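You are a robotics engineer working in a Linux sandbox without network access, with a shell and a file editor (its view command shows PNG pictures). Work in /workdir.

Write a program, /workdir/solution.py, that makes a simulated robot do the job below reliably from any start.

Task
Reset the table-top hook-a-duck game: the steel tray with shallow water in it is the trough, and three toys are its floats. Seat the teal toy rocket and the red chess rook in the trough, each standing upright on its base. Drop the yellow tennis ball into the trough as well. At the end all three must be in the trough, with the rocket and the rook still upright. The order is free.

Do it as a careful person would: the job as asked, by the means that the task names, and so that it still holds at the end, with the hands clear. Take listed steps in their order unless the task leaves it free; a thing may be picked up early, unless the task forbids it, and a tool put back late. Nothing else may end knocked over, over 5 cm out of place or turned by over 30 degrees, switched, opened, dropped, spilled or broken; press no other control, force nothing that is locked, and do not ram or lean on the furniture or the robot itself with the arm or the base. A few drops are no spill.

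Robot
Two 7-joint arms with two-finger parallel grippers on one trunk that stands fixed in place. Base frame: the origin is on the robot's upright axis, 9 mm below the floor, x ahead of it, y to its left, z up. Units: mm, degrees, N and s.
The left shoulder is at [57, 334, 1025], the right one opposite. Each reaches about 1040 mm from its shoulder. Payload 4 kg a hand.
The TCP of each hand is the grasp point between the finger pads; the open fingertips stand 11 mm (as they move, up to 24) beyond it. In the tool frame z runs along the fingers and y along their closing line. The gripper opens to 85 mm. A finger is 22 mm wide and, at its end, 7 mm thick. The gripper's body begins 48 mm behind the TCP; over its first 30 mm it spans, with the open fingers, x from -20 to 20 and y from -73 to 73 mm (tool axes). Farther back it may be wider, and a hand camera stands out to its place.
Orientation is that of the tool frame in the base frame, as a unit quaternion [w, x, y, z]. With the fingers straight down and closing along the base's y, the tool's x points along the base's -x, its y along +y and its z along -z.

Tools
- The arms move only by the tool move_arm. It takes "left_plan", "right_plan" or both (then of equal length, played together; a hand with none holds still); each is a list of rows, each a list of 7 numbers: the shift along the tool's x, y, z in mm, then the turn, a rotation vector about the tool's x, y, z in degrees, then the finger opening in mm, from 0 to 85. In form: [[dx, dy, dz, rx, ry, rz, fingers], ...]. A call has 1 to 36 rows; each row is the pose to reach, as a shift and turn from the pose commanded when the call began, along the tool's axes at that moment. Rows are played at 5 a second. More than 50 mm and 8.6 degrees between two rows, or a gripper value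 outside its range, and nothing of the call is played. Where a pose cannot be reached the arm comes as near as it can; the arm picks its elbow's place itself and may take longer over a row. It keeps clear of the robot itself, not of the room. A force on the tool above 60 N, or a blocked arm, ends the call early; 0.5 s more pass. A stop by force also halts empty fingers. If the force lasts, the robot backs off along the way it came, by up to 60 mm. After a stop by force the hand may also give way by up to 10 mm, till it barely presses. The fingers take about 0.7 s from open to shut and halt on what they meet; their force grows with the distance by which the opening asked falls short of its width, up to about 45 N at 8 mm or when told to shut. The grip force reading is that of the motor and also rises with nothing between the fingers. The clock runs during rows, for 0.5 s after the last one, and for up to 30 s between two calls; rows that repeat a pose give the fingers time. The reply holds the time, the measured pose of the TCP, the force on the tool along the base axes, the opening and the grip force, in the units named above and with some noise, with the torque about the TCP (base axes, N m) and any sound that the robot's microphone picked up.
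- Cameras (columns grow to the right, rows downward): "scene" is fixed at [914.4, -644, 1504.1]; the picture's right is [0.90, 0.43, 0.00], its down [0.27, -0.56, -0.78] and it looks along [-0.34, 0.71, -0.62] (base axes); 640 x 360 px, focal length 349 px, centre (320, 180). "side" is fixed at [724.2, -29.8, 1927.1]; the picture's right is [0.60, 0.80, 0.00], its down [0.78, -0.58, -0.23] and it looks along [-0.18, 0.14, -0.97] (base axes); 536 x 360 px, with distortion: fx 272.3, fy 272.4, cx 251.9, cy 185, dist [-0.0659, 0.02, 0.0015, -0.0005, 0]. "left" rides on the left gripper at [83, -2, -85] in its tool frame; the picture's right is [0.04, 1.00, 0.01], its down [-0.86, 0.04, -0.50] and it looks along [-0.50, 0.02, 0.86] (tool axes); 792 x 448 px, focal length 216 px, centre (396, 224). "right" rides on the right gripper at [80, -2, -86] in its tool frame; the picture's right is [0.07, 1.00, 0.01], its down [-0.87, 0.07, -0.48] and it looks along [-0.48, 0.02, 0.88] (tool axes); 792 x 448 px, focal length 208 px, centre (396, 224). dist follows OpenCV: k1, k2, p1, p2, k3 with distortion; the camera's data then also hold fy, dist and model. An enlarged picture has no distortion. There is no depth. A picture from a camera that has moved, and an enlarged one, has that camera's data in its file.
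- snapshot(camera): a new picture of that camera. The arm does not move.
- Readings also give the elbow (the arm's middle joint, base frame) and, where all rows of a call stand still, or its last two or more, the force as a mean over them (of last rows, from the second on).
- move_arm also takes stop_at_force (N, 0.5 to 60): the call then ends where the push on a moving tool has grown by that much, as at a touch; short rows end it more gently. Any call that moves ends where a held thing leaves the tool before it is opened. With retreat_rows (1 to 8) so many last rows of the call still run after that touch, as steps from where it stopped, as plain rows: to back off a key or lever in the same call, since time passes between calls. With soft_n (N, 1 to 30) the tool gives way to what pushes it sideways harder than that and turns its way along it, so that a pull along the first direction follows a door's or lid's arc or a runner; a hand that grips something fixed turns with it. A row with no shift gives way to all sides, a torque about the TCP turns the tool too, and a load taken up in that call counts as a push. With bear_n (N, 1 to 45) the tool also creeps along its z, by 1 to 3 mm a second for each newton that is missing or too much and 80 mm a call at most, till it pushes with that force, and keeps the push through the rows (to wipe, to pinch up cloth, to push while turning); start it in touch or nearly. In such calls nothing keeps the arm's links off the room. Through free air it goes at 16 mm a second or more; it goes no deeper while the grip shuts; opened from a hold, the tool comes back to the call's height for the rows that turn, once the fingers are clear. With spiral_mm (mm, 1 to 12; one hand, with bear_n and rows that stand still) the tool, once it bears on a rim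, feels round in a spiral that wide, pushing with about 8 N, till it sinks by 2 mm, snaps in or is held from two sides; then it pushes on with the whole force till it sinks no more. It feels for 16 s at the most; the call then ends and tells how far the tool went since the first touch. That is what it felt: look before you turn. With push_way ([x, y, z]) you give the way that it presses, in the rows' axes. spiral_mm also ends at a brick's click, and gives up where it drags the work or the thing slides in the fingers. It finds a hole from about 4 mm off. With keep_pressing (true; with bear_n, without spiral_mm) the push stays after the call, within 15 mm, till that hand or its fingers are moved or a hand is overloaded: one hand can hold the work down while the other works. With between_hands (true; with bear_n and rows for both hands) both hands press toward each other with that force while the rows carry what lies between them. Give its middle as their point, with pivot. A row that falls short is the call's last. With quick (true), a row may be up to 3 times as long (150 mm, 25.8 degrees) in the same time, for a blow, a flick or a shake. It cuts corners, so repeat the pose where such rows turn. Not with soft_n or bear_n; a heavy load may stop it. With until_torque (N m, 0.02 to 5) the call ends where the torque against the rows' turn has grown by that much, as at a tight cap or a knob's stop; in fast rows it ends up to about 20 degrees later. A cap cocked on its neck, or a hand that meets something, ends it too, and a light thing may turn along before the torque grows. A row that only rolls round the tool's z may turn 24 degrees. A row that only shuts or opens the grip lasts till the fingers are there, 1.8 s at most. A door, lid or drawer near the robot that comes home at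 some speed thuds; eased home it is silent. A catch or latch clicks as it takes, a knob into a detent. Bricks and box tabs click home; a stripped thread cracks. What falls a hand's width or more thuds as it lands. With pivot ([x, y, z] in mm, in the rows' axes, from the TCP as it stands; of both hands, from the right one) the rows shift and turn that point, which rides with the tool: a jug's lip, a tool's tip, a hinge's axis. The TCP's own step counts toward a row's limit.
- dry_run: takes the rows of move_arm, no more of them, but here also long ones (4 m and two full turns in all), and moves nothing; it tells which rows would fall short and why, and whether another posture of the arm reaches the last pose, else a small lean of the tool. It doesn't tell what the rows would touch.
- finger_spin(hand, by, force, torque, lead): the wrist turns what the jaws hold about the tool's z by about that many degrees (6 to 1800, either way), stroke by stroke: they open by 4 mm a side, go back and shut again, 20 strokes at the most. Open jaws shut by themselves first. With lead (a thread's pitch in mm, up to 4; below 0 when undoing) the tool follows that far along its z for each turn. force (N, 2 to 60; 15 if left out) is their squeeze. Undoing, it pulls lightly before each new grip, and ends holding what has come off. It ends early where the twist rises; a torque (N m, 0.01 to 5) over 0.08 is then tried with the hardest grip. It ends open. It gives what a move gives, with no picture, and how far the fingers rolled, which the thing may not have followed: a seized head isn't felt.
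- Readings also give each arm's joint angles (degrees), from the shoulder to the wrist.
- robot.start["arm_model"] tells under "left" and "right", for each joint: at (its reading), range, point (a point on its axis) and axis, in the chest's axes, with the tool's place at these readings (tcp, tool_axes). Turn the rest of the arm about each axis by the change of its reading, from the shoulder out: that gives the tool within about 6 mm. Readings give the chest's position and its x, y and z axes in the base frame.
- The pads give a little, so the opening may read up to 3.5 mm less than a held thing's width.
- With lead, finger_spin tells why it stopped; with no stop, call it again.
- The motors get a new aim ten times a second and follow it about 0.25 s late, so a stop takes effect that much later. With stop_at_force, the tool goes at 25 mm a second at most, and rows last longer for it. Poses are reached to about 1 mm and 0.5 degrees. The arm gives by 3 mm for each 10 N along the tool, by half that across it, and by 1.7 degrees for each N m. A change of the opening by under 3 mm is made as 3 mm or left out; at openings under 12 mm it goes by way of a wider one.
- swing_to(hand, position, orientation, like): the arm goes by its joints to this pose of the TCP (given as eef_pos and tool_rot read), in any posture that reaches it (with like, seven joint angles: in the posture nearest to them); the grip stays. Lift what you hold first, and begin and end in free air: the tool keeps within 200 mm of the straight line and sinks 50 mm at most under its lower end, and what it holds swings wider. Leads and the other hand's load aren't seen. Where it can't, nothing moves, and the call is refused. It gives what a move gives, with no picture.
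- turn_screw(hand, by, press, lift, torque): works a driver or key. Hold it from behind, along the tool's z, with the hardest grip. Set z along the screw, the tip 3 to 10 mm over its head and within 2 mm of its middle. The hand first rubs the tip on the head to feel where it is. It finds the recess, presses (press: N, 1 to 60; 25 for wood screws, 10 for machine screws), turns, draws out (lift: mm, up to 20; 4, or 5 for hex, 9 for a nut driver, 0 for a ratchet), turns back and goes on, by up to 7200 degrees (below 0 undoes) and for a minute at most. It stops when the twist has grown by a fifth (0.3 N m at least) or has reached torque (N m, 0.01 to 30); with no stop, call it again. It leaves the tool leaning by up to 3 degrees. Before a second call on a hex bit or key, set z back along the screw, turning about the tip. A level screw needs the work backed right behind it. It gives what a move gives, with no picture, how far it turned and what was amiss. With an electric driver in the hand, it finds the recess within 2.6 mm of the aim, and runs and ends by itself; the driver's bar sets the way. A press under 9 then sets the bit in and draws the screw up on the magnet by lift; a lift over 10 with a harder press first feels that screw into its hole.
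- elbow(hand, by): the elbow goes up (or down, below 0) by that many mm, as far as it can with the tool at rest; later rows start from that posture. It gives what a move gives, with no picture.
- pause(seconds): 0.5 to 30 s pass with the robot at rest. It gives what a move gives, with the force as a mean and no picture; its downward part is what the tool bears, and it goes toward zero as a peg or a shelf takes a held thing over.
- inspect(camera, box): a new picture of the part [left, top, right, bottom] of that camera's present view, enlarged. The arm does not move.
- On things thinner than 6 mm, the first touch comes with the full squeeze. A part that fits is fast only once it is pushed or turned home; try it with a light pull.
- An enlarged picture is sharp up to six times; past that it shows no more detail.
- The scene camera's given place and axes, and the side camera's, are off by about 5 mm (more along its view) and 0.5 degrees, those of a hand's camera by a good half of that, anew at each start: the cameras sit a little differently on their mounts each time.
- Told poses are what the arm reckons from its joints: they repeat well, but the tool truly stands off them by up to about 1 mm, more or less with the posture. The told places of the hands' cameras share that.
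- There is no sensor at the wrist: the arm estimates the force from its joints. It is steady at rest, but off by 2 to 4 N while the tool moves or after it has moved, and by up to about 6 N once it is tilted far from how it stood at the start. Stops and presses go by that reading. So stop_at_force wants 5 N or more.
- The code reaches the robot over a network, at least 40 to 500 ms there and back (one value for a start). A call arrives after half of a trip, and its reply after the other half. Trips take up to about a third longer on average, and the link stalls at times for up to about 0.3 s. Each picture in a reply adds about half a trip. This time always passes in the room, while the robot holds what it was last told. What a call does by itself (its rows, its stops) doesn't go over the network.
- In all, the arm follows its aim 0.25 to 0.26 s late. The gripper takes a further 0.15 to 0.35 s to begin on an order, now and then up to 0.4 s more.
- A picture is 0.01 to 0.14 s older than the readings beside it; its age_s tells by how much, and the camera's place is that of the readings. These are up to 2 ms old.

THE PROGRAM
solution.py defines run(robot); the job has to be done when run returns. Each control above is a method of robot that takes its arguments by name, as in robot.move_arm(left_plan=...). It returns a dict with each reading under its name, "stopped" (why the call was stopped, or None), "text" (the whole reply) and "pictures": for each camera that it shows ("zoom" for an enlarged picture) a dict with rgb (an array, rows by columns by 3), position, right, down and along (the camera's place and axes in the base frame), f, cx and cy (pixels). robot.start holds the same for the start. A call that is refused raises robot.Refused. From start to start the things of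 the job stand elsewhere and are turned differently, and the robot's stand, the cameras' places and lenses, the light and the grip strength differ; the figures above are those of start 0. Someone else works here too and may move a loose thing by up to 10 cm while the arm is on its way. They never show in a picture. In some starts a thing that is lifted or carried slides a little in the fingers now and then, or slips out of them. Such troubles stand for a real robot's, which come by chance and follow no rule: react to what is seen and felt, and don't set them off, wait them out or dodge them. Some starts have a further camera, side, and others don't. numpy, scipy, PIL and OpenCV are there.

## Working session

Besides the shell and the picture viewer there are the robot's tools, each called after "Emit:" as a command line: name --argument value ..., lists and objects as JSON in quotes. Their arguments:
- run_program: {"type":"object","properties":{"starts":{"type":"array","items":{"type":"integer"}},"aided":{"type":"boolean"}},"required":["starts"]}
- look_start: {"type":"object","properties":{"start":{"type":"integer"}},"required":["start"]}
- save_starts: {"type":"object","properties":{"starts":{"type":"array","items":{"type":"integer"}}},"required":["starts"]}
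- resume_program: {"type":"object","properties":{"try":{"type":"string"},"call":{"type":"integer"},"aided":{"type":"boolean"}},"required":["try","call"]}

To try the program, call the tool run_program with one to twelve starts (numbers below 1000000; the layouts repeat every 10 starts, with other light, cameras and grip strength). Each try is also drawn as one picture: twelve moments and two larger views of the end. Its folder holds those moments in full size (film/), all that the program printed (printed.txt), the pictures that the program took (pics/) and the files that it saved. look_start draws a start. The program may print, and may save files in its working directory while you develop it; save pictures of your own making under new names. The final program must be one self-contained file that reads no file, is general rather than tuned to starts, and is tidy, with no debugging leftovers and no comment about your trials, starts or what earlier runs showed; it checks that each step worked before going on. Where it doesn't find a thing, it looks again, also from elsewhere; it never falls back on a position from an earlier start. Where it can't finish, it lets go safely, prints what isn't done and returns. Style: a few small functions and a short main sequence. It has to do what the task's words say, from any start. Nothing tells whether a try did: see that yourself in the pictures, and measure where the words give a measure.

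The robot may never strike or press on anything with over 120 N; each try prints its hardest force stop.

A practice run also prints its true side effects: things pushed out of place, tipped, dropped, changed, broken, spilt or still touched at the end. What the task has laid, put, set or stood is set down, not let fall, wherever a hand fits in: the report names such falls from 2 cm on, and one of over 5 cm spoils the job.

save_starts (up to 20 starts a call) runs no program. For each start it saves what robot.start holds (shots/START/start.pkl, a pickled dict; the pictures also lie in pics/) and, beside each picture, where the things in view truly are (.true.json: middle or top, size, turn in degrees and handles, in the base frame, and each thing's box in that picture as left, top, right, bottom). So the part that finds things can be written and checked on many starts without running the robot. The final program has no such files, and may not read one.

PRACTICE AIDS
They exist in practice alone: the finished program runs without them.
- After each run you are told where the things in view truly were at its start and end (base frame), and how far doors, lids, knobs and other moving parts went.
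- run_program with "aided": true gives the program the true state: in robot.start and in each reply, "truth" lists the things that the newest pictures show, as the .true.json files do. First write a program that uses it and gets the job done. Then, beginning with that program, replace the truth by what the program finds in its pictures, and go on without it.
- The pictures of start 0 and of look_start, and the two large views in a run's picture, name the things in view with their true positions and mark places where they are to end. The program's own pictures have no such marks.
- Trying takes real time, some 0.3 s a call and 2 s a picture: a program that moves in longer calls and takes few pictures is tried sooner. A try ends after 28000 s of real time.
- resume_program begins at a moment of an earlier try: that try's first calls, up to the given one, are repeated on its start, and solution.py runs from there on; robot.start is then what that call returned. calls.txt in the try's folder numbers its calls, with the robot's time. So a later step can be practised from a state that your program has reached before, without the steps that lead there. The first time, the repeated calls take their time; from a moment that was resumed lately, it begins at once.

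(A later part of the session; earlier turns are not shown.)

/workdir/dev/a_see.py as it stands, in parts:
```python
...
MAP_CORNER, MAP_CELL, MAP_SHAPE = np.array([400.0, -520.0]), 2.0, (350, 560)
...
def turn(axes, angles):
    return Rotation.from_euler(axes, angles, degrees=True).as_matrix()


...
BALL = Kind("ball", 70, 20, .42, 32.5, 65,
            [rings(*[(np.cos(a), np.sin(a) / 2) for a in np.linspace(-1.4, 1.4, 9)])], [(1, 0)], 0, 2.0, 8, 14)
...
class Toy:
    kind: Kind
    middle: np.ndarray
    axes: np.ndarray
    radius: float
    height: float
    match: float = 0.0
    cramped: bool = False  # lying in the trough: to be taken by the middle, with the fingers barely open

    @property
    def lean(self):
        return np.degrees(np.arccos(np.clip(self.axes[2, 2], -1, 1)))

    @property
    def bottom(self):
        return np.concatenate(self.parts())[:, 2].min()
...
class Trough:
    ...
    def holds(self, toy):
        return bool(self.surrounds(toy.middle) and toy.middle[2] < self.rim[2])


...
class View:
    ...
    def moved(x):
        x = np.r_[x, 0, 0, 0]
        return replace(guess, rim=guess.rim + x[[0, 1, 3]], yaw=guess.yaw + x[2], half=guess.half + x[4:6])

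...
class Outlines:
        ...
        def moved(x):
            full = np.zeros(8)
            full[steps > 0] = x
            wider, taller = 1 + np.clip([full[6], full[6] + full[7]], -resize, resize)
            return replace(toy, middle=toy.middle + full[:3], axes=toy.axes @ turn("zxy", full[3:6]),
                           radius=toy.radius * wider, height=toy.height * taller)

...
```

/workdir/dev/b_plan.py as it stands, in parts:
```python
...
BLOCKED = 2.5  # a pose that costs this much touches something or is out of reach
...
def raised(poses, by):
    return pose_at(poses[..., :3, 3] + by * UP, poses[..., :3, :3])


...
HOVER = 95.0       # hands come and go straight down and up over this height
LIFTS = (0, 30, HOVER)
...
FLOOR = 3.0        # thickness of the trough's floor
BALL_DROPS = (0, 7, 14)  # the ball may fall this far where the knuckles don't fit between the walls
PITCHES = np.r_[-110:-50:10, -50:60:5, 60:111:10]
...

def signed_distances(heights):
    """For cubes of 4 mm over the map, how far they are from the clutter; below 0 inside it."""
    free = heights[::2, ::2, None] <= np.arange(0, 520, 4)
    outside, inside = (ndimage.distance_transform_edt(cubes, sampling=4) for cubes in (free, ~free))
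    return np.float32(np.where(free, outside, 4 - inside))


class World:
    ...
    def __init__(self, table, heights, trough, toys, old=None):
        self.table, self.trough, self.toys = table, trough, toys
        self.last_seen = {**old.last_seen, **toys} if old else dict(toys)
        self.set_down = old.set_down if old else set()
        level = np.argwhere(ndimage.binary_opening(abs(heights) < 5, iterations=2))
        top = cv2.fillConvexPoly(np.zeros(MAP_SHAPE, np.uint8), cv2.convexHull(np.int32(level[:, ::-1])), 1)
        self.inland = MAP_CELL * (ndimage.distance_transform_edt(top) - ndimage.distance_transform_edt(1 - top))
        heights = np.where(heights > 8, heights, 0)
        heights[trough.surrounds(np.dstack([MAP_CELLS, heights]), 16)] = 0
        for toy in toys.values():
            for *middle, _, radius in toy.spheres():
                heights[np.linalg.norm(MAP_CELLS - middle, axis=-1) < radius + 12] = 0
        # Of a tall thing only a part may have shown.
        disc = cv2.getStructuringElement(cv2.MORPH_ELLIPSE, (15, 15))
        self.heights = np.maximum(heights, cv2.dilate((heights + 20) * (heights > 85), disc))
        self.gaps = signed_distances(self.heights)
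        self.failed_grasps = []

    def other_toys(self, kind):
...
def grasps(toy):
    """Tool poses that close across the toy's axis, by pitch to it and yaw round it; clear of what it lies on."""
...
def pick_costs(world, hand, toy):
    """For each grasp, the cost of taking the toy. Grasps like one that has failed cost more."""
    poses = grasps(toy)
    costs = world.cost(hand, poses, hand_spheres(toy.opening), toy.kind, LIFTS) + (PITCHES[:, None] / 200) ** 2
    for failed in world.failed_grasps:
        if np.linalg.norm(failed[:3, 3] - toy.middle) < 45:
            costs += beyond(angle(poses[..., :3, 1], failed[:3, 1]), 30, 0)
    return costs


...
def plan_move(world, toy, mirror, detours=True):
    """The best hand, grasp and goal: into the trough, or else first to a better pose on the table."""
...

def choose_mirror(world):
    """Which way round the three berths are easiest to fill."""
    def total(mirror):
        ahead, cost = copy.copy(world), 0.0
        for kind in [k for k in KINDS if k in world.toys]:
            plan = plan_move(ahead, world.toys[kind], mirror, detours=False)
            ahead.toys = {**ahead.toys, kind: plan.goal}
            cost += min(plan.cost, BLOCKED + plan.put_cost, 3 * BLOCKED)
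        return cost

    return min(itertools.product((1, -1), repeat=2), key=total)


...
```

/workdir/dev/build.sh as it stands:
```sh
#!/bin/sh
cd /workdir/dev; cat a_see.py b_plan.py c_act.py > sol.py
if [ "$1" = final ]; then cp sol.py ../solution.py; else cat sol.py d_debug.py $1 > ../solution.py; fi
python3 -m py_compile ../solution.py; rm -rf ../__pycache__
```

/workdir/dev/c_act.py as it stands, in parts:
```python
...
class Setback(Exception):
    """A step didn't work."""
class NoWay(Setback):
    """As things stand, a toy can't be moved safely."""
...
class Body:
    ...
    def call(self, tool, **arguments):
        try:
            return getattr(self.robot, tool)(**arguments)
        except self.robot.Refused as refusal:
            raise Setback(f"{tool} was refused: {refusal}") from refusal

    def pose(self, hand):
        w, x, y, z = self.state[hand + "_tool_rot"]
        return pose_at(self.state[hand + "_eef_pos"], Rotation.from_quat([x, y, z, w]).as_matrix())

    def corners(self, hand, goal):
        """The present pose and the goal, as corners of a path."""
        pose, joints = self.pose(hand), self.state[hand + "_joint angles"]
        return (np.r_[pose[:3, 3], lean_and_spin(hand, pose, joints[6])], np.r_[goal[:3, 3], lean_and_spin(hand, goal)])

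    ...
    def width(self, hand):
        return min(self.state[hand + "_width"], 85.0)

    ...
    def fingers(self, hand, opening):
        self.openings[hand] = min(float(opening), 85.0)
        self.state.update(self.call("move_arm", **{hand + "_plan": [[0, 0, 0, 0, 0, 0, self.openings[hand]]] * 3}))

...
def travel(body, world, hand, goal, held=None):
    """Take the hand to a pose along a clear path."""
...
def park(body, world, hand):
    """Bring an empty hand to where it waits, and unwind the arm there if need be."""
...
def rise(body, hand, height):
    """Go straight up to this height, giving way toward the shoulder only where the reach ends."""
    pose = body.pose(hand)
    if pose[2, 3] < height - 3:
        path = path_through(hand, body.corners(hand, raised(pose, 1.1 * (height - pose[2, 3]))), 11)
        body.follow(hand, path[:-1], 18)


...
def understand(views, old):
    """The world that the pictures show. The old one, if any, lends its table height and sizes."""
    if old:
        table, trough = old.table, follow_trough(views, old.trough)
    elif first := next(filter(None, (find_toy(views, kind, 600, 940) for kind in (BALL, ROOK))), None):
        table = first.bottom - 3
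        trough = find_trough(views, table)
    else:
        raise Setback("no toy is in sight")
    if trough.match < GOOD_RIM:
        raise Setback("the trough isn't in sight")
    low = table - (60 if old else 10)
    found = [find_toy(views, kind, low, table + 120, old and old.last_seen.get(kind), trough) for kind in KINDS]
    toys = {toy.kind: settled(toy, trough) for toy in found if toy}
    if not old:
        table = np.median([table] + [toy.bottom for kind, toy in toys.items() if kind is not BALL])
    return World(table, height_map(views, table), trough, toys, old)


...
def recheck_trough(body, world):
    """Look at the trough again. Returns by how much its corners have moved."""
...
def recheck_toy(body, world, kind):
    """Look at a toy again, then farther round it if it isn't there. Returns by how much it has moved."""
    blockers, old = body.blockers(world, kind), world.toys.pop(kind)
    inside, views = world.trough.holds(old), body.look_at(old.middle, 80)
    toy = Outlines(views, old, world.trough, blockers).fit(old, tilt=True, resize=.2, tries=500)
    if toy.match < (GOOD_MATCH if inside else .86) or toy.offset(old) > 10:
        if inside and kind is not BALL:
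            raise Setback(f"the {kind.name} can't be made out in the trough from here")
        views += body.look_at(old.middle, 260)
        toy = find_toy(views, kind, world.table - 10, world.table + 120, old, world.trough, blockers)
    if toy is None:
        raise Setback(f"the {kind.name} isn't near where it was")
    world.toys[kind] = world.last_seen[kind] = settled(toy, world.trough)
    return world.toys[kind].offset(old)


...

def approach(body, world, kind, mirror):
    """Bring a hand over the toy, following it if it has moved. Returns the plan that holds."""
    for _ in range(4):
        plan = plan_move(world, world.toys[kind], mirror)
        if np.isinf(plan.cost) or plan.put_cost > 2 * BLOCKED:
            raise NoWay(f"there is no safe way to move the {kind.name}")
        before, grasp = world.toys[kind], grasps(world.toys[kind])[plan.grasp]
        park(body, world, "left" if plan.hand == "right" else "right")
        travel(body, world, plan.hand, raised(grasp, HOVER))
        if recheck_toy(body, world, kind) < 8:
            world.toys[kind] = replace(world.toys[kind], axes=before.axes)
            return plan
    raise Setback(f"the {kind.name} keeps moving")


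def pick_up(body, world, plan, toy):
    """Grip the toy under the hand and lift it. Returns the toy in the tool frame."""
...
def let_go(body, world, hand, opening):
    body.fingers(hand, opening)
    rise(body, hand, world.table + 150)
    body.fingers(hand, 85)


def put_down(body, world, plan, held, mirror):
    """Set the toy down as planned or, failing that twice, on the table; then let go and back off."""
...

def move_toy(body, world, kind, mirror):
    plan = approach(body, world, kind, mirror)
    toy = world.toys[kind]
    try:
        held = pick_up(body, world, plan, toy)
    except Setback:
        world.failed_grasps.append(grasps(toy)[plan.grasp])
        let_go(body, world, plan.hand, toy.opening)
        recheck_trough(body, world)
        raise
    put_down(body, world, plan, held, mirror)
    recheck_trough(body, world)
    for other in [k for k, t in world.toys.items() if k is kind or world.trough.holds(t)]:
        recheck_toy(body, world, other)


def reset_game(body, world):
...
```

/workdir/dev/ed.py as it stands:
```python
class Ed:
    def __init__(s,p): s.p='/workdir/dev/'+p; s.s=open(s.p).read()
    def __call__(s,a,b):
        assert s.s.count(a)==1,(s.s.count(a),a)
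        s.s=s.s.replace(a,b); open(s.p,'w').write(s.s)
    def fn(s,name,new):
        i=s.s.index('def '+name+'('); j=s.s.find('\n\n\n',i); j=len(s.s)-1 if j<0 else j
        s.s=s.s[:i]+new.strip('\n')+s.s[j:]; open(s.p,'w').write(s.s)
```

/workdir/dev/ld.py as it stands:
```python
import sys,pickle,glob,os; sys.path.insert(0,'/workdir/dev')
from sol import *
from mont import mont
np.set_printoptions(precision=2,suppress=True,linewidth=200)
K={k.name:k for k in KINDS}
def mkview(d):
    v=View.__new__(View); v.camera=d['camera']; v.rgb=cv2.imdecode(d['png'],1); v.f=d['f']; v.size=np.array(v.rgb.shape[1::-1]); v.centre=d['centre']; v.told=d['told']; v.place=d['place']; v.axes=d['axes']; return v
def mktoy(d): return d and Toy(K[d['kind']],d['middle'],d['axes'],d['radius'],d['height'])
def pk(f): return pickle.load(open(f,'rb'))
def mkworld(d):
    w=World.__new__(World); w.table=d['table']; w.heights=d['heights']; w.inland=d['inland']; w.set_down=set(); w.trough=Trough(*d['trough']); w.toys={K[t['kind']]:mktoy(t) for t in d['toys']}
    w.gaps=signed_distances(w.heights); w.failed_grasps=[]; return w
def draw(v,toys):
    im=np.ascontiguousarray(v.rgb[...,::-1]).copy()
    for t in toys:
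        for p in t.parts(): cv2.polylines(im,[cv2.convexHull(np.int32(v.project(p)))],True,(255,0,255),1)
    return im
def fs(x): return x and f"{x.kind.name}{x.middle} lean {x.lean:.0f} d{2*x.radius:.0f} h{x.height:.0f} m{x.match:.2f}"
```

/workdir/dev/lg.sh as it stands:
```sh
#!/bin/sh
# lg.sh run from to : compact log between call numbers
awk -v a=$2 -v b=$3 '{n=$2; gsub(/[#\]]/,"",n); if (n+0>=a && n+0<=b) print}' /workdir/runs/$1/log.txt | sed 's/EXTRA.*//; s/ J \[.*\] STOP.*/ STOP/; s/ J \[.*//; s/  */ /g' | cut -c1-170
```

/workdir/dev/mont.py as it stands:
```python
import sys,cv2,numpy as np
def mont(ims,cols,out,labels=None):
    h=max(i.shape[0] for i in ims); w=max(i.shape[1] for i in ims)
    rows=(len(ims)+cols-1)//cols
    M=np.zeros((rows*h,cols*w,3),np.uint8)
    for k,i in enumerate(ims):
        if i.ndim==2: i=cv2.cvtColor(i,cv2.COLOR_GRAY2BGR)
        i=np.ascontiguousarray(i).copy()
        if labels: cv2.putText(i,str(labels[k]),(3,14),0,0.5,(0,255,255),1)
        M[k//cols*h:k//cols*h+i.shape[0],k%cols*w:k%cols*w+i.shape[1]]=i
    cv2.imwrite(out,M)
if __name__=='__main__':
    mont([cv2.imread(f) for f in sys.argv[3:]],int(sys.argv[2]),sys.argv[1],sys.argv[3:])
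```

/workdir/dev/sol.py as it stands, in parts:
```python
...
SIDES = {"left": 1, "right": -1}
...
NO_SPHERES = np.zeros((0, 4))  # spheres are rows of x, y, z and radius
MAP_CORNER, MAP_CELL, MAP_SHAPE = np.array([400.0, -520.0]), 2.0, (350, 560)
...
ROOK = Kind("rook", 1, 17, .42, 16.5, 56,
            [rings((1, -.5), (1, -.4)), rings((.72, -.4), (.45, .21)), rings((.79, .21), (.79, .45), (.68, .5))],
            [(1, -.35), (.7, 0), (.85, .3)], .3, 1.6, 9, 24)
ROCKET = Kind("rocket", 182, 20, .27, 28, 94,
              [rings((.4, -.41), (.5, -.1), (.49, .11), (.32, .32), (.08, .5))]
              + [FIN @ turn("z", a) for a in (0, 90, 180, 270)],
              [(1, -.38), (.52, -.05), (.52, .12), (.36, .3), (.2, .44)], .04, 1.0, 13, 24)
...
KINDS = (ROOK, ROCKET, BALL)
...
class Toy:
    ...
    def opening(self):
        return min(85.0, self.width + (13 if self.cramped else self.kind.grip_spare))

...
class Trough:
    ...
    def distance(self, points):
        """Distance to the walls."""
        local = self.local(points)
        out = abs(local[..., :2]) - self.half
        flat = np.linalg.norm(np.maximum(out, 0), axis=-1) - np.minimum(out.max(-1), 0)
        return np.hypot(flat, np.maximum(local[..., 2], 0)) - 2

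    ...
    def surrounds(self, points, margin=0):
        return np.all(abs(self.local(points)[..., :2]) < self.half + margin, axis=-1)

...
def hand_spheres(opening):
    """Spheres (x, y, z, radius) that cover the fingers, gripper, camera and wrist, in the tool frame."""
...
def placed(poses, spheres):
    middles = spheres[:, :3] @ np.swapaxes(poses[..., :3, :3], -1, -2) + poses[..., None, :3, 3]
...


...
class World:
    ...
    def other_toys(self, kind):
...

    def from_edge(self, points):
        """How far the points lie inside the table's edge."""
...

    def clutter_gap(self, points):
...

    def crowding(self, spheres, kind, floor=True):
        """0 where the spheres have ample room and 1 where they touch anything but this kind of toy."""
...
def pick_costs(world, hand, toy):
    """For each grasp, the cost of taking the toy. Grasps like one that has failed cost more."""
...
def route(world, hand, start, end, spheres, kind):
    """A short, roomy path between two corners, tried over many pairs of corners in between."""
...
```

Emit:
run_program --starts '[81,82,84,85,86,87]' --aided true

```text
start 81: the program ran to its end; ended at 671 s after 326 calls; force stops 0; side effects: none; picture: runs/014_start81/film.png
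truly, at the start (base frame, mm): toy rocket middle [639.0, 258.0, 709.0], turned -87.0 degrees; wash tank top [683.0, 53.0, 669.0], turned 17.0 degrees; chess rook middle [571.0, -70.0, 692.0], turned -100.0 degrees; tennis ball middle [873.0, -159.0, 702.0], turned -144.0 degrees; steel wash tank middle [683.0, 53.0, 698.0], turned 107.0 degrees; packing list middle [658.0, -272.0, 667.0], its own corners [[526.0, -162.0, 667.0], [510.0, -360.0, 667.0], [790.0, -382.0, 667.0], [806.0, -184.0, 667.0]], 100% lying open; washing-up liquid middle [810.0, 280.0, 768.0], turned 169.0 degrees
truly, at the end (base frame, mm): toy rocket middle [674.0, 12.0, 712.0], turned -80.0 degrees; wash tank top [683.0, 53.0, 669.0], turned 17.0 degrees; chess rook middle [716.0, 33.0, 695.0], turned 126.0 degrees; tennis ball middle [678.0, 75.0, 702.0], turned -83.0 degrees; steel wash tank middle [683.0, 53.0, 698.0], turned 107.0 degrees
truly, parts that move: filament printer print key slides from 0 (shut) to 2 (open) mm: -0 at the start, -0 to -0 on the way, -0 at the end; filament printer power switch turns from -7 (shut) to 7 (open) degrees: -7 at the start, -7 to -7 on the way, -7 at the end; photo printer power key slides from 0 (shut) to 2 (open) mm: -0 at the start, -0 to -0 on the way, -0 at the end; photo printer print key slides from 0 (shut) to 2 (open) mm: -0 at the start, -0 to -0 on the way, -0 at the end; photo printer output flap turns from 0 (shut) to 90 (open) degrees: 0 at the start, 0 to 0 on the way, 0 at the end; filament printer gantry slides from -113 (shut) to 18 (open) mm: -0.5 at the start, -0.5 to -0.5 on the way, -0.5 at the end
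SIMULATED TIP rook table 410
Putting the rook down: the rook slipped out
Putting the rook down: the right hand didn't arrive (stopped in row 7 (right hand): the held thing left the tool; the commanded pose is now the measured one)
Done: all three toys are in the trough.

start 82: the program ran to its end; ended at 365 s after 236 calls; force stops 0; side effects: none; picture: runs/014_start82/film.png
truly, at the start (base frame, mm): toy rocket middle [547.0, 415.0, 777.0], turned -163.0 degrees; wash tank top [733.0, 229.0, 733.0], turned 102.0 degrees; chess rook middle [567.0, 118.0, 758.0], turned 175.0 degrees; tennis ball middle [913.0, 31.0, 766.0], turned 138.0 degrees; steel wash tank middle [733.0, 229.0, 765.0], turned -168.0 degrees; sugar box middle [743.0, -74.0, 806.0], turned 26.0 degrees; craft vinyl roll middle [752.0, 439.0, 886.0], turned 16.0 degrees; packing list middle [709.0, -139.0, 730.0], its own corners [[559.0, -50.0, 730.0], [575.0, -250.0, 730.0], [858.0, -228.0, 731.0], [842.0, -27.0, 730.0]], 100% lying open
truly, at the end (base frame, mm): toy rocket middle [760.0, 256.0, 782.0], turned 33.0 degrees; wash tank top [733.0, 229.0, 733.0], turned 102.0 degrees; chess rook middle [762.0, 207.0, 763.0], turned -130.0 degrees; tennis ball middle [703.0, 221.0, 766.0], turned 124.0 degrees; steel wash tank middle [733.0, 229.0, 765.0], turned -168.0 degrees
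truly, parts that move: photo printer power key slides from 0 (shut) to 2 (open) mm: -0 at the start, -0 to -0 on the way, -0 at the end; photo printer print key slides from 0 (shut) to 2 (open) mm: -0 at the start, -0 to -0 on the way, -0 at the end; filament printer power switch turns from -7 (shut) to 7 (open) degrees: -7 at the start, -7 to -7 on the way, -7 at the end; filament printer print key slides from 0 (shut) to 2 (open) mm: -0 at the start, -0 to -0 on the way, -0 at the end; filament printer head slides from 0 (shut) to 144 (open) mm: 0 at the start, 0 to 0 on the way, 0 at the end
SIMULATED TIP rocket table 191
Putting the rocket down: the rocket slipped out
Done: all three toys are in the trough.

start 84: the program ran to its end; ended at 566 s after 327 calls; force stops 0; side effects: none; picture: runs/014_start84/film.png
truly, at the start (base frame, mm): toy rocket middle [769.0, 274.0, 791.0], turned -82.0 degrees; wash tank top [626.0, 178.0, 746.0], turned -10.0 degrees; chess rook middle [702.0, -64.0, 771.0], turned -179.0 degrees; tennis ball middle [917.0, -153.0, 782.0], turned -89.0 degrees; steel wash tank middle [626.0, 178.0, 778.0], turned 80.0 degrees; biscuit box middle [730.0, -289.0, 819.0], turned -108.0 degrees; sweet bag middle [610.0, 537.0, 707.0], turned -53.0 degrees
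truly, at the end (base frame, mm): toy rocket middle [595.0, 144.0, 795.0], turned -81.0 degrees; wash tank top [626.0, 178.0, 746.0], turned -10.0 degrees; chess rook middle [648.0, 134.0, 776.0], turned 2.0 degrees; tennis ball middle [633.0, 206.0, 782.0], turned -37.0 degrees; steel wash tank middle [626.0, 178.0, 778.0], turned 80.0 degrees
truly, parts that move: filament printer power switch turns from -7 (shut) to 7 (open) degrees: -7 at the start, -7 to -7 on the way, -7 at the end; filament printer print key slides from 0 (shut) to 2 (open) mm: -0 at the start, -0 to -0 on the way, -0 at the end; photo printer power key slides from 0 (shut) to 2 (open) mm: -0 at the start, -0 to -0 on the way, -0 at the end; photo printer print key slides from 0 (shut) to 2 (open) mm: -0 at the start, -0 to -0 on the way, -0 at the end; photo printer output flap turns from 0 (shut) to 90 (open) degrees: 0 at the start, 0 to 0 on the way, 0 at the end
SIMULATED TIP rook trough 121
Putting the rook down: the rook slipped out
Moving the rook: the rook isn't between the fingers
Done: all three toys are in the trough.

start 85: the program ran to its end; ended at 493 s after 312 calls; force stops 0; side effects: none; picture: runs/014_start85/film.png
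truly, at the start (base frame, mm): toy rocket middle [631.0, 375.0, 787.0], turned 34.0 degrees; wash tank top [679.0, 133.0, 742.0], turned -151.0 degrees; chess rook middle [546.0, -80.0, 767.0], turned -135.0 degrees; tennis ball middle [901.0, -72.0, 777.0], turned 86.0 degrees; steel wash tank middle [679.0, 133.0, 774.0], turned -61.0 degrees; spray primer can middle [617.0, -180.0, 826.0], turned -153.0 degrees; lid middle [758.0, -179.0, 871.0], turned 155.0 degrees; jar of beetroot middle [758.0, -179.0, 807.0], turned 155.0 degrees; packing list middle [677.0, -234.0, 739.0], its own corners [[521.0, -132.0, 739.0], [529.0, -347.0, 739.0], [833.0, -337.0, 739.0], [826.0, -122.0, 739.0]], 100% lying open
truly, at the end (base frame, mm): toy rocket middle [642.0, 154.0, 791.0], turned 27.0 degrees; wash tank top [679.0, 133.0, 742.0], turned -151.0 degrees; chess rook middle [689.0, 177.0, 771.0], turned -36.0 degrees; tennis ball middle [690.0, 110.0, 777.0], turned 70.0 degrees; steel wash tank middle [679.0, 133.0, 774.0], turned -61.0 degrees
truly, parts that move: photo printer power key slides from 0 (shut) to 2 (open) mm: -0 at the start, -0 to -0 on the way, -0 at the end; photo printer print key slides from 0 (shut) to 2 (open) mm: -0 at the start, -0 to -0 on the way, -0 at the end; filament printer power switch turns from -7 (shut) to 7 (open) degrees: -7 at the start, -7 to -7 on the way, -7 at the end; photo printer output flap turns from 0 (shut) to 90 (open) degrees: 0 at the start, 0 to 0 on the way, 0 at the end; filament printer print key slides from 0 (shut) to 2 (open) mm: -0 at the start, -0 to -0 on the way, -0 at the end
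Moving the rook: the rook isn't between the fingers
SIMULATED TIP rook table 422
Putting the rook down: the rook slipped out
Done: all three toys are in the trough.

start 86: the program ran to its end; ended at 706 s after 405 calls; force stops 0; side effects: none; picture: runs/014_start86/film.png
truly, at the start (base frame, mm): toy rocket middle [754.0, 390.0, 766.0], turned 21.0 degrees; wash tank top [756.0, 225.0, 722.0], turned 16.0 degrees; chess rook middle [742.0, -107.0, 747.0], turned 155.0 degrees; tennis ball middle [886.0, -107.0, 758.0], turned 97.0 degrees; steel wash tank middle [756.0, 225.0, 754.0], turned 106.0 degrees; craft vinyl roll middle [625.0, -59.0, 872.0], turned 166.0 degrees; lid middle [725.0, 26.0, 861.0], turned 28.0 degrees; sweet bag middle [481.0, 557.0, 684.0], turned -91.0 degrees; smoothie bottle middle [725.0, 26.0, 792.0], turned 28.0 degrees; packing list middle [675.0, -270.0, 720.0], its own corners [[516.0, -168.0, 720.0], [526.0, -386.0, 720.0], [834.0, -371.0, 720.0], [824.0, -153.0, 719.0]], 100% lying open
truly, at the end (base frame, mm): toy rocket middle [729.0, 253.0, 770.0], turned 75.0 degrees; wash tank top [757.0, 225.0, 722.0], turned 16.0 degrees; chess rook middle [698.0, -53.0, 747.0], turned 167.0 degrees; tennis ball middle [775.0, 203.0, 758.0], turned 45.0 degrees; steel wash tank middle [757.0, 225.0, 754.0], turned 106.0 degrees
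truly, parts that move: filament printer print key slides from 0 (shut) to 2 (open) mm: -0 at the start, -0 to -0 on the way, -0 at the end; filament printer power switch turns from -7 (shut) to 7 (open) degrees: -7 at the start, -7 to -7 on the way, -7 at the end; photo printer output flap turns from 0 (shut) to 90 (open) degrees: 0 at the start, 0 to 0 on the way, 0 at the end; filament printer head slides from 0 (shut) to 156 (open) mm: 0 at the start, 0 to 0 on the way, 0 at the end; photo printer power key slides from 0 (shut) to 2 (open) mm: -0 at the start, -0 to -0 on the way, -0 at the end; photo printer print key slides from 0 (shut) to 2 (open) mm: -0 at the start, -0 to -0 on the way, -0 at the end
Moving the rook: the rook isn't between the fingers
Moving the rook: the rook isn't near where it was
Putting off the rook: there is no safe way to move the rook
SIMULATED TIP rocket trough 445
Putting the rocket down: the rocket slipped out
Putting off the rook: there is no safe way to move the rook
Not done: rook

start 87: the program ran to its end; ended at 404 s after 252 calls; force stops 0; side effects: none; picture: runs/014_start87/film.png
truly, at the start (base frame, mm): toy rocket middle [857.0, 342.0, 852.0], turned 125.0 degrees; wash tank top [798.0, 172.0, 804.0], turned 114.0 degrees; chess rook middle [806.0, -36.0, 831.0], turned -132.0 degrees; tennis ball middle [904.0, -166.0, 840.0], turned 105.0 degrees; steel wash tank middle [798.0, 172.0, 839.0], turned -156.0 degrees; resin bottle middle [614.0, -39.0, 847.0], turned 178.0 degrees
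truly, at the end (base frame, mm): toy rocket middle [821.0, 207.0, 857.0], turned -170.0 degrees; wash tank top [798.0, 172.0, 804.0], turned 114.0 degrees; chess rook middle [849.0, 160.0, 836.0], turned -85.0 degrees; tennis ball middle [769.0, 156.0, 841.0], turned 127.0 degrees; steel wash tank middle [798.0, 172.0, 839.0], turned -156.0 degrees; headset cord middle [664.0, -594.0, 857.0]
truly, parts that move: filament printer power switch turns from -7 (shut) to 7 (open) degrees: -7 at the start, -7 to -7 on the way, -7 at the end; filament printer print key slides from 0 (shut) to 2 (open) mm: -0 at the start, -0 to -0 on the way, -0 at the end; photo printer power key slides from 0 (shut) to 2 (open) mm: -0 at the start, -0 to -0 on the way, -0 at the end; photo printer print key slides from 0 (shut) to 2 (open) mm: -0 at the start, -0 to -0 on the way, -0 at the end; photo printer output flap turns from 0 (shut) to 90 (open) degrees: 0 at the start, 0 to 0 on the way, 0 at the end
SIMULATED TIP rook table 7
Putting the rook down: the rook slipped out
Done: all three toys are in the trough.
```

View /workdir/runs/014_start86/film.png

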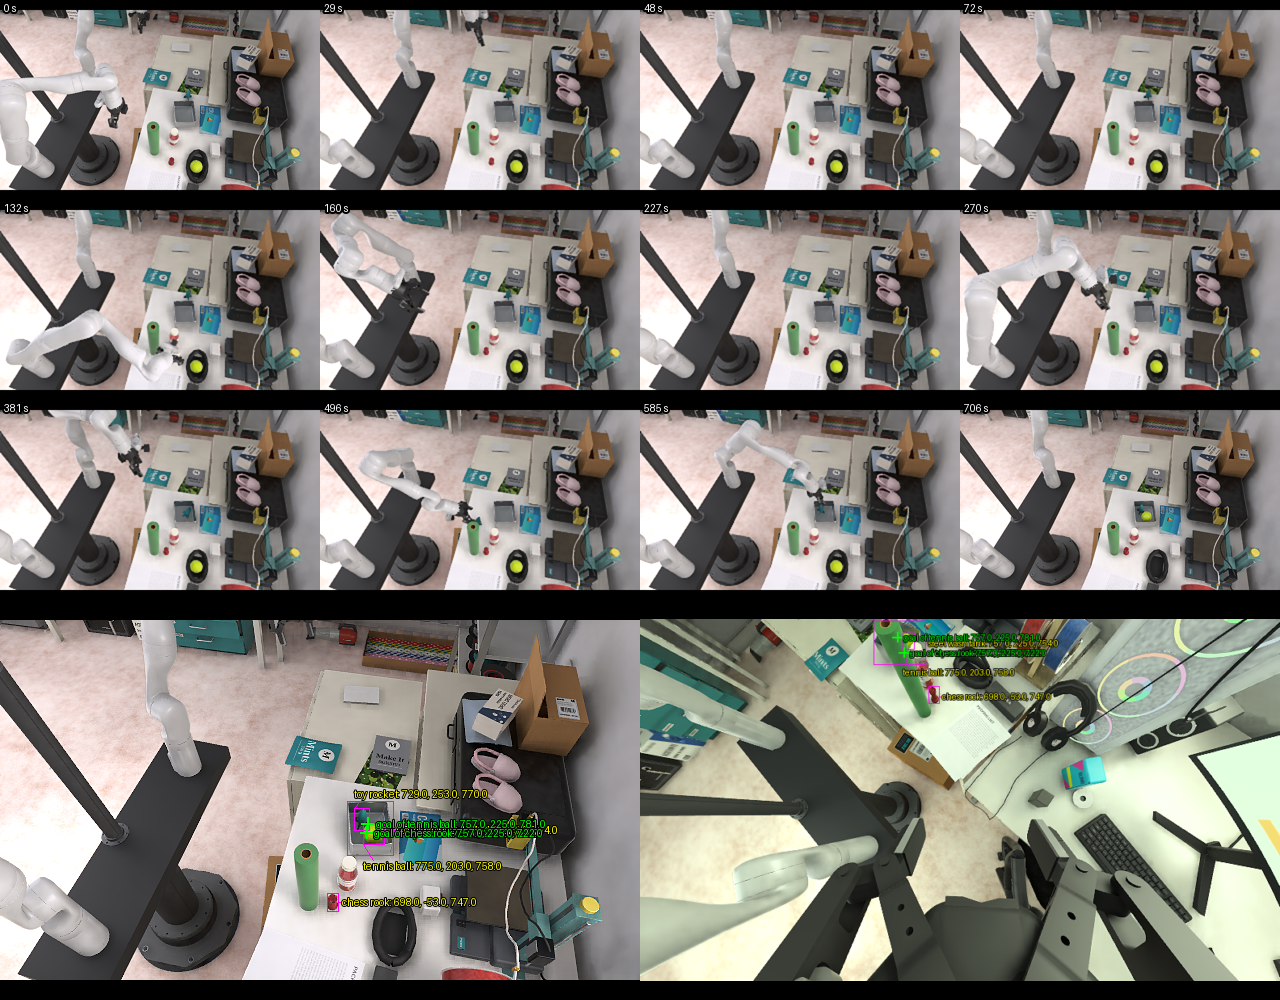

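```bash
cd /workdir/dev && ls ../runs/014_start86 | tr '\n' ' '; ./lg.sh 014_start86 40 135 | grep -vE ' route |mv (left|right) \[[0-9.]+, -?[0-9.]+, 12[01]' | cut -c1-150; python3 - <<'E'
from ld import *
f=sorted(glob.glob('../runs/014_start86/world_*.pkl'),key=lambda s:int(s.split('_')[-1][:-4]))[1]
w=mkworld(pk(f)); t=w.toys[ROOK]; print(fs(t))
im=cv2.applyColorMap(np.uint8(np.clip(w.heights/350,0,1)**.7*255),cv2.COLORMAP_TURBO)
for x in w.toys.values():
    c=np.int32((x.middle[:2]-MAP_CORNER)/2); cv2.circle(im,(int(c[1]),int(c[0])),int(x.radius/2),(255,255,255),1)
cv2.imwrite('/tmp/o.png',cv2.resize(im[::-1,::-1],None,fx=1.6,fy=1.6))
E
```

```text
calls.txt film film.png find_112.pkl find_154.pkl find_221.pkl find_70.pkl follow_112.pkl follow_154.pkl follow_179.pkl follow_221.pkl follow_238.pkl follow_251.pkl follow_272.pkl follow_286.pkl follow_308.pkl follow_321.pkl follow_343.pkl follow_357.pkl follow_383.pkl follow_396.pkl follow_61.pkl heights_112.png heights_154.png heights_221.png heights_45.png log.txt pics plan_112.pkl plan_154.pkl plan_221.pkl plan_255.pkl plan_290.pkl plan_325.pkl plan_365.pkl plan_45.pkl plan_61.pkl printed.txt solution.py views_112.pkl views_154.pkl views_221.pkl views_45.pkl world_112.pkl world_154.pkl world_221.pkl world_45.pkl [72 #45] world table 720.7 trough[756.8 225.2 788.2] yaw 105.6 [160.2 129.6] m0.45 rook[ 742.4 -106.2 747.9] lean 0 head 0 d30 h54 m0.93 | rocket[754.
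[72 #45] plan rook right cost 1.48 pitch -15 yaw -142.5 goal [610. 90. 747.9] lean 0
[72 #46] mv right [742.0, -110.4, 866.1] w 85.1 F [0.7, 0.9, 0.4]
[108 #50] recheck 1.9 rook[ 742.8 -106.4 748.5] lean 0 head 0 d34 h59 m0.95 TRUE [([742.0, -107.0, 747.0], 0)]
[108 #51] mv right [741.9, -110.2, 866.6] w 51.2 F [1.3, 0.4, 0.7]
[111 #52] mv right [742.5, -108.5, 859.5] w 51.2 F [1.6, 0.6, 0.6]
[112 #53] mv right [742.9, -108.2, 774.5] w 51.2 F [1.7, 1.3, 0.1]
[116 #55] mv right [743.1, -108.1, 775.0] w 51.2 F [1.6, 1.2, 0.1]
[118 #56] mv right [743.2, -108.8, 871.5] w 51.2 F [0.1, 2.8, -2.2]
[120 #57] mv right [743.3, -108.8, 870.6] w 85.1 F [0.7, 2.9, -1.5]
[122 #61] recheck 0.6 trough[756.9 225.6 788.2] yaw 105.5 [160.2 129.6] m0.37 TRUE [([756.0, 225.0, 754.0], 0)]
[122 #61] plan rook right cost 1.54 pitch 35 yaw 30.0 goal [610. 90. 750.1] lean 0
[122 #62] mv right [741.3, -110.4, 868.2] w 85.1 F [1.4, -0.3, -0.7]
[132 #70] find None
[140 #72] swing right [439.8, -540.5, 1210.6] w 85.1 F [1.3, 0.1, -0.7]
[194 #112] find rook[698.5 -52. 748.2] lean 0 head -2 d30 h55 m0.91
[194 #112] find rocket[753.9 390.6 765.9] lean 1 head -124 d56 h93 m0.91
[194 #112] find ball[ 885.4 -106.1 760.7] lean 0 head 0 d74 h74 m0.95
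[194 #112] world table 720.7 trough[756.9 225.2 788.2] yaw 105.6 [160.2 129.6] m0.44 rook[698.5 -52. 748.2] lean 0 head 0 d30 h55 m0.91 | rocket[753.9
[194 #112] plan rook left cost inf pitch -110 yaw -180.0 goal [777.3 277.4 751. ] lean 0
[194 #113] swing left [440.0, 540.1, 1209.9] w 85.1 F [-0.1, -2.3, -3.0]
[227 #114] swing right [440.2, -540.2, 1209.9] w 85.1 F [2.9, 1.3, 0.1]
rook[698.51 -52.01 748.2 ] lean 0 d30 h55 m0.00
```

View /tmp/o.png

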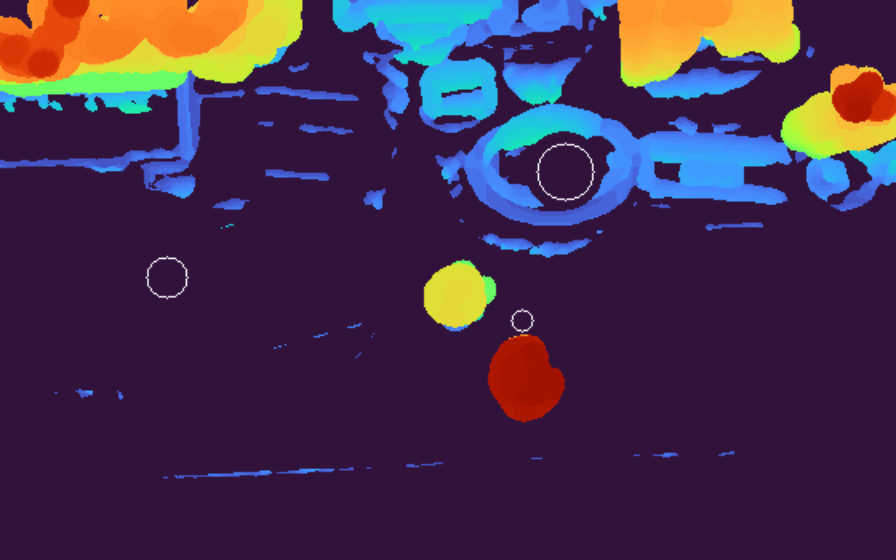

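```bash
cd /workdir/dev && python3 - <<'E'
from ed import Ed
e=Ed('b_plan.py')
e("""        # Of a tall thing only a part may have shown.
        disc = cv2.getStructuringElement(cv2.MORPH_ELLIPSE, (15, 15))
        self.heights = np.maximum(heights, cv2.dilate((heights + 20) * (heights > 85), disc))
        self.gaps = signed_distances(self.heights)
        self.failed_grasps = []
""","""        self.heights, self.failed_grasps = heights, []
        self.gap_maps = [signed_distances(heights, margin) for margin in MARGINS]
        self.gaps = self.gap_maps[0]
""")
e.fn('signed_distances','''
def signed_distances(heights, margin):
    """For cubes of 4 mm over the map, how far they are from the clutter; below 0 inside it."""
    disc = cv2.getStructuringElement(cv2.MORPH_ELLIPSE, [2 * int(margin / MAP_CELL) + 1] * 2)
    heights = np.maximum(heights, cv2.dilate((heights + 20) * (heights > 85), disc))
    free = heights[::2, ::2, None] <= np.arange(0, 520, 4)
    outside, inside = (ndimage.distance_transform_edt(cubes, sampling=4) for cubes in (free, ~free))
    return np.float32(np.where(free, outside, 4 - inside))
''')
e("""BALL_DROPS = (""","""MARGINS = (14, 0)  # of a tall thing only a part may have shown: it counts as this much wider, if there is room
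BALL_DROPS = (""")
e("""toy.kind, LIFTS) + (PITCHES[:, None] / 200) ** 2
    for failed""","""toy.kind, LIFTS)
    costs += (PITCHES[:, None] / 200) ** 2 + .3 * toy.cramped
    for failed""")
e('''def choose_mirror(world):''','''def safest_move(world, toy, mirror):
    """The best plan with the widest margins that allow one, or None."""
    for gaps in world.gap_maps:
        world.gaps = gaps
        plan = plan_move(world, replace(toy, cramped=False), mirror)
        if plan.cost > plan.put_cost + 1.2:
            plan = min(plan, plan_move(world, replace(toy, cramped=True), mirror), key=lambda p: p.cost)
        if plan.cost < np.inf and plan.put_cost < 2 * BLOCKED:
            return plan
    return None


def choose_mirror(world):''')
e=Ed('a_see.py')
e("# lying in the trough: to be taken","# to be taken")
e=Ed('c_act.py')
e.fn('settled','''
def settled(toy):
    """A toy that seems to lean a little on a level surface stands upright."""
    if toy.lean > 12 and toy.kind is not BALL:
        return toy
    return replace(toy, axes=turn("z", np.degrees(np.arctan2(toy.axes[1, 0], toy.axes[0, 0]))))
''')
e("settled(toy, trough) for","settled(toy) for")
e("settled(toy, world.trough)","settled(toy)")
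e.fn('approach','''
def approach(body, world, kind, mirror):
    """Bring a hand over the toy, following it if it has moved. Returns the plan that holds, and the toy."""
    for _ in range(4):
        plan = safest_move(world, world.toys[kind], mirror)
        if plan is None:
            raise NoWay("there is no safe way to move it")
        toy = replace(world.toys[kind], cramped=plan.goal.cramped)
        park(body, world, "left" if plan.hand == "right" else "right")
        travel(body, world, plan.hand, raised(grasps(toy)[plan.grasp], HOVER))
        if recheck_toy(body, world, kind) < 8:
            return plan, replace(world.toys[kind], axes=toy.axes, cramped=toy.cramped)
    raise Setback(f"the {kind.name} keeps moving")
''')
e.fn('move_toy','''
def move_toy(body, world, kind, mirror):
    """Pick the toy up, put it down, and see what has become of it and of those in the trough."""
    plan, toy = approach(body, world, kind, mirror)
    try:
        held = pick_up(body, world, plan, toy)
    except Setback as setback:
        print(f"Picking the {kind.name} up:", setback)
        world.failed_grasps.append(grasps(toy)[plan.grasp])
        let_go(body, world, plan.hand, toy.opening)
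    else:
        put_down(body, world, plan, held, mirror)
    recheck_trough(body, world)
    for other in [k for k, t in world.toys.items() if k is kind or world.trough.holds(t)]:
        recheck_toy(body, world, other)
''')
e=Ed('ld.py')
e("w.gaps=signed_distances(w.heights);","w.gap_maps=[signed_distances(w.heights,m) for m in MARGINS]; w.gaps=w.gap_maps[0];")
E
grep -n "hand_spheres(85)" c_act.py; ./build.sh x_slip.py
cat > mkw.py <<'E'
from ld import *
for run in sys.argv[1:]:
    f=sorted(glob.glob(f'{run}/views_*.pkl'),key=lambda s:int(s.split('_')[-1][:-4]))[0]
    w=understand([mkview(d) for d in pk(f)],None)
    td=lambda t: dict(kind=t.kind.name, middle=t.middle, axes=t.axes, radius=t.radius, height=t.height)
    t=w.trough
    pickle.dump(dict(table=w.table,heights=w.heights,inland=np.float32(w.inland),trough=(t.rim,t.yaw,t.half,t.depth),toys=[td(t) for t in w.toys.values()],mirror=choose_mirror(w)),open(f'/workdir/dev/W/{run[-2:]}.pkl','wb'))
E
mkdir -p W; (python3 mkw.py ../runs/014_start8{1,2,4,5,6} & python3 mkw.py ../runs/014_start87 ../runs/013_start8{0,3,8,9}; wait); ls W
```

```text
125:        spheres, kind = hand_spheres(85), None
80.pkl
81.pkl
82.pkl
83.pkl
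84.pkl
85.pkl
86.pkl
87.pkl
88.pkl
89.pkl
```

```bash
cd /workdir/dev && python3 - <<'E'
from ed import Ed
e=Ed('c_act.py')
e("""    if held:
        spheres, kind = np.r_[hand_spheres(held.width), held.spheres() + [0, 0, 0, 4]], held.kind
    else:
        spheres, kind = hand_spheres(85), None
    path, cost = route(world, hand, *body.corners(hand, goal), spheres, kind)
""","""    spheres = np.r_[hand_spheres(body.width(hand)), held.spheres() + [0, 0, 0, 4] if held else NO_SPHERES]
    path, cost = route(world, hand, *body.corners(hand, goal), spheres, held and held.kind)
""")
e("""        self.openings[hand] = min(float(opening), 85.0)
        self.state.update(self.call("move_arm", **{hand + "_plan": [[0, 0, 0, 0, 0, 0, self.openings[hand]]] * 3}))
""","""        opening = min(float(opening), 85.0)
        if opening != self.openings[hand]:
            self.openings[hand] = opening
            self.state.update(self.call("move_arm", **{hand + "_plan": [[0, 0, 0, 0, 0, 0, opening]] * 3}))
""")
e("""        travel(body, world, hand, goal)
    if abs(""","""        travel(body, world, hand, goal)
    body.fingers(hand, 85)
    if abs(""")
e('''def park(body, world, hand):''','''def clear_view(body, world, hand, opening, *poses):
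    """Take the fingers out of the camera's way if they have room here and at these poses; else to this opening."""
    wide_open = placed(np.array([body.pose(hand), *poses]), hand_spheres(85))
    body.fingers(hand, 85 if world.crowding(wide_open, None).max() < 1.2 else opening)


def park(body, world, hand):''')
e("""    rise(body, hand, world.table + 150)
    body.fingers(hand, 85)
""","""    rise(body, hand, world.table + 150)
    clear_view(body, world, hand, opening)
""")
e("""        park(body, world, "left" if plan.hand == "right" else "right")
        travel(body, world, plan.hand, raised(grasps(toy)[plan.grasp], HOVER))
""","""        hover = raised(grasps(toy)[plan.grasp], HOVER)
        park(body, world, "left" if plan.hand == "right" else "right")
        clear_view(body, world, plan.hand, toy.opening, hover)
        travel(body, world, plan.hand, hover)
""")
E
./build.sh x_slip.py
cat > t_dist.py <<'E'
from ld import *
rng=np.random.default_rng(0)
for n in sys.argv[1:]:
    d=pk(f'W/{n}.pkl'); w=mkworld(d)
    for k in (ROOK,ROCKET):
        t0=w.toys[k]; res=[]; bad=[]
        while len(res)<25:
            a=rng.uniform(0,7); t=replace(t0,middle=t0.middle+rng.uniform(50,100)*np.array([np.cos(a),np.sin(a),0]))
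            if n=='86' and k is ROOK and not res: t=replace(t0,middle=np.array([698,-53,t0.middle[2]]))
            w.gaps=w.gap_maps[1]; p=np.r_[t.middle[:2],w.table+25]
            o=w.other_toys(k)
            if w.from_edge(p)<t.radius or min(w.clutter_gap(p),w.trough.distance(p),(np.linalg.norm(o[:,:3]-p,axis=1)-o[:,3]).min())<t.radius+10 or w.trough.surrounds(p): continue
            w.toys[k]=t; row=[]
            for g in w.gap_maps:
                w.gaps=g
                for c in (False,True):
                    row.append(min(pick_costs(w,h,replace(t,cramped=c)).min() for h in SIDES) if not row or min(row)>1 else min(row))
            res.append(row)
            if np.isinf(row[0]): bad.append((t.middle[:2].round().tolist(),np.round(row,1).tolist()))
        w.toys[k]=t0
        print(n,k.name,np.isfinite(np.minimum.accumulate(res,axis=1)).mean(0),bad[:4],flush=True)
E
(python3 t_dist.py 80 81 82 83 84 > /tmp/a.txt & python3 t_dist.py 85 86 87 88 89 > /tmp/b.txt; wait); cat /tmp/a.txt /tmp/b.txt
```

```text
80 rook [1. 1. 1. 1.] []
80 rocket [1. 1. 1. 1.] []
81 rook [1. 1. 1. 1.] []
81 rocket [1. 1. 1. 1.] []
82 rook [1. 1. 1. 1.] []
82 rocket [1. 1. 1. 1.] []
83 rook [1. 1. 1. 1.] []
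83 rocket [1. 1. 1. 1.] []
84 rook [1. 1. 1. 1.] []
84 rocket [1. 1. 1. 1.] []
85 rook [1. 1. 1. 1.] []
85 rocket [1. 1. 1. 1.] []
86 rook [0.92 0.92 1.   1.  ] [([698.0, -53.0], [inf, inf, 2.0, 1.7]), ([701.0, -28.0], [inf, inf, 2.4, 2.9])]
86 rocket [1. 1. 1. 1.] []
87 rook [1. 1. 1. 1.] []
87 rocket [1. 1. 1. 1.] []
88 rook [1. 1. 1. 1.] []
88 rocket [1. 1. 1. 1.] []
89 rook [1. 1. 1. 1.] []
89 rocket [1. 1. 1. 1.] []
```

```bash
cd /workdir/dev && ./build.sh && python3 - <<'E'
from ld import *
for n in range(80,90):
    d=pk(f'W/{n}.pkl'); w=mkworld(d); out=str(n)
    for k in KINDS:
        for i in range(3):
            p=safest_move(w,w.toys[k],d['mirror']); out+=f' | {k.name} {p.hand[0]} {p.cost:.1f}/{p.put_cost:.1f} p{PITCHES[p.grasp[0]]}{" cramped"*p.goal.cramped}{" bare"*(w.gaps is w.gap_maps[1])}'
            w.toys[k]=p.goal
            if w.trough.holds(p.goal): break
    print(out)
E
```

```text
80 | rook r 0.5/0.5 p20 | rocket l 0.2/0.0 p40 | ball r 0.3/0.3 p35
81 | rook l 0.5/0.5 p15 | rocket l 0.0/0.0 p5 | ball r 0.3/0.1 p30
82 | rook l 0.3/0.3 p15 | rocket l 0.0/0.0 p-15 | ball l 1.4/0.2 p45
83 | rook l 0.4/0.4 p-20 | rocket l 0.0/0.0 p0 | ball l 1.4/0.2 p45
84 | rook l 0.3/0.2 p20 | rocket l 0.0/0.0 p10 | ball r 0.5/0.0 p45
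85 | rook l 0.3/0.3 p-20 | rocket l 0.0/0.0 p0 | ball l 0.9/0.0 p50
86 | rook r 1.5/0.1 p-15 | rook l 0.2/0.2 p-15 | rocket l 0.0/0.0 p5 | ball r 2.0/0.1 p35 | ball l 0.0/0.0 p-15
87 | rook l 0.4/0.2 p30 | rocket l 0.2/0.2 p30 | ball l 1.6/0.3 p60
88 | rook l 0.3/0.3 p15 | rocket l 0.0/0.0 p5 | ball r 0.3/0.3 p35
89 | rook l 0.6/0.6 p20 | rocket l 0.0/0.0 p0 | ball r 0.2/0.1 p40
```

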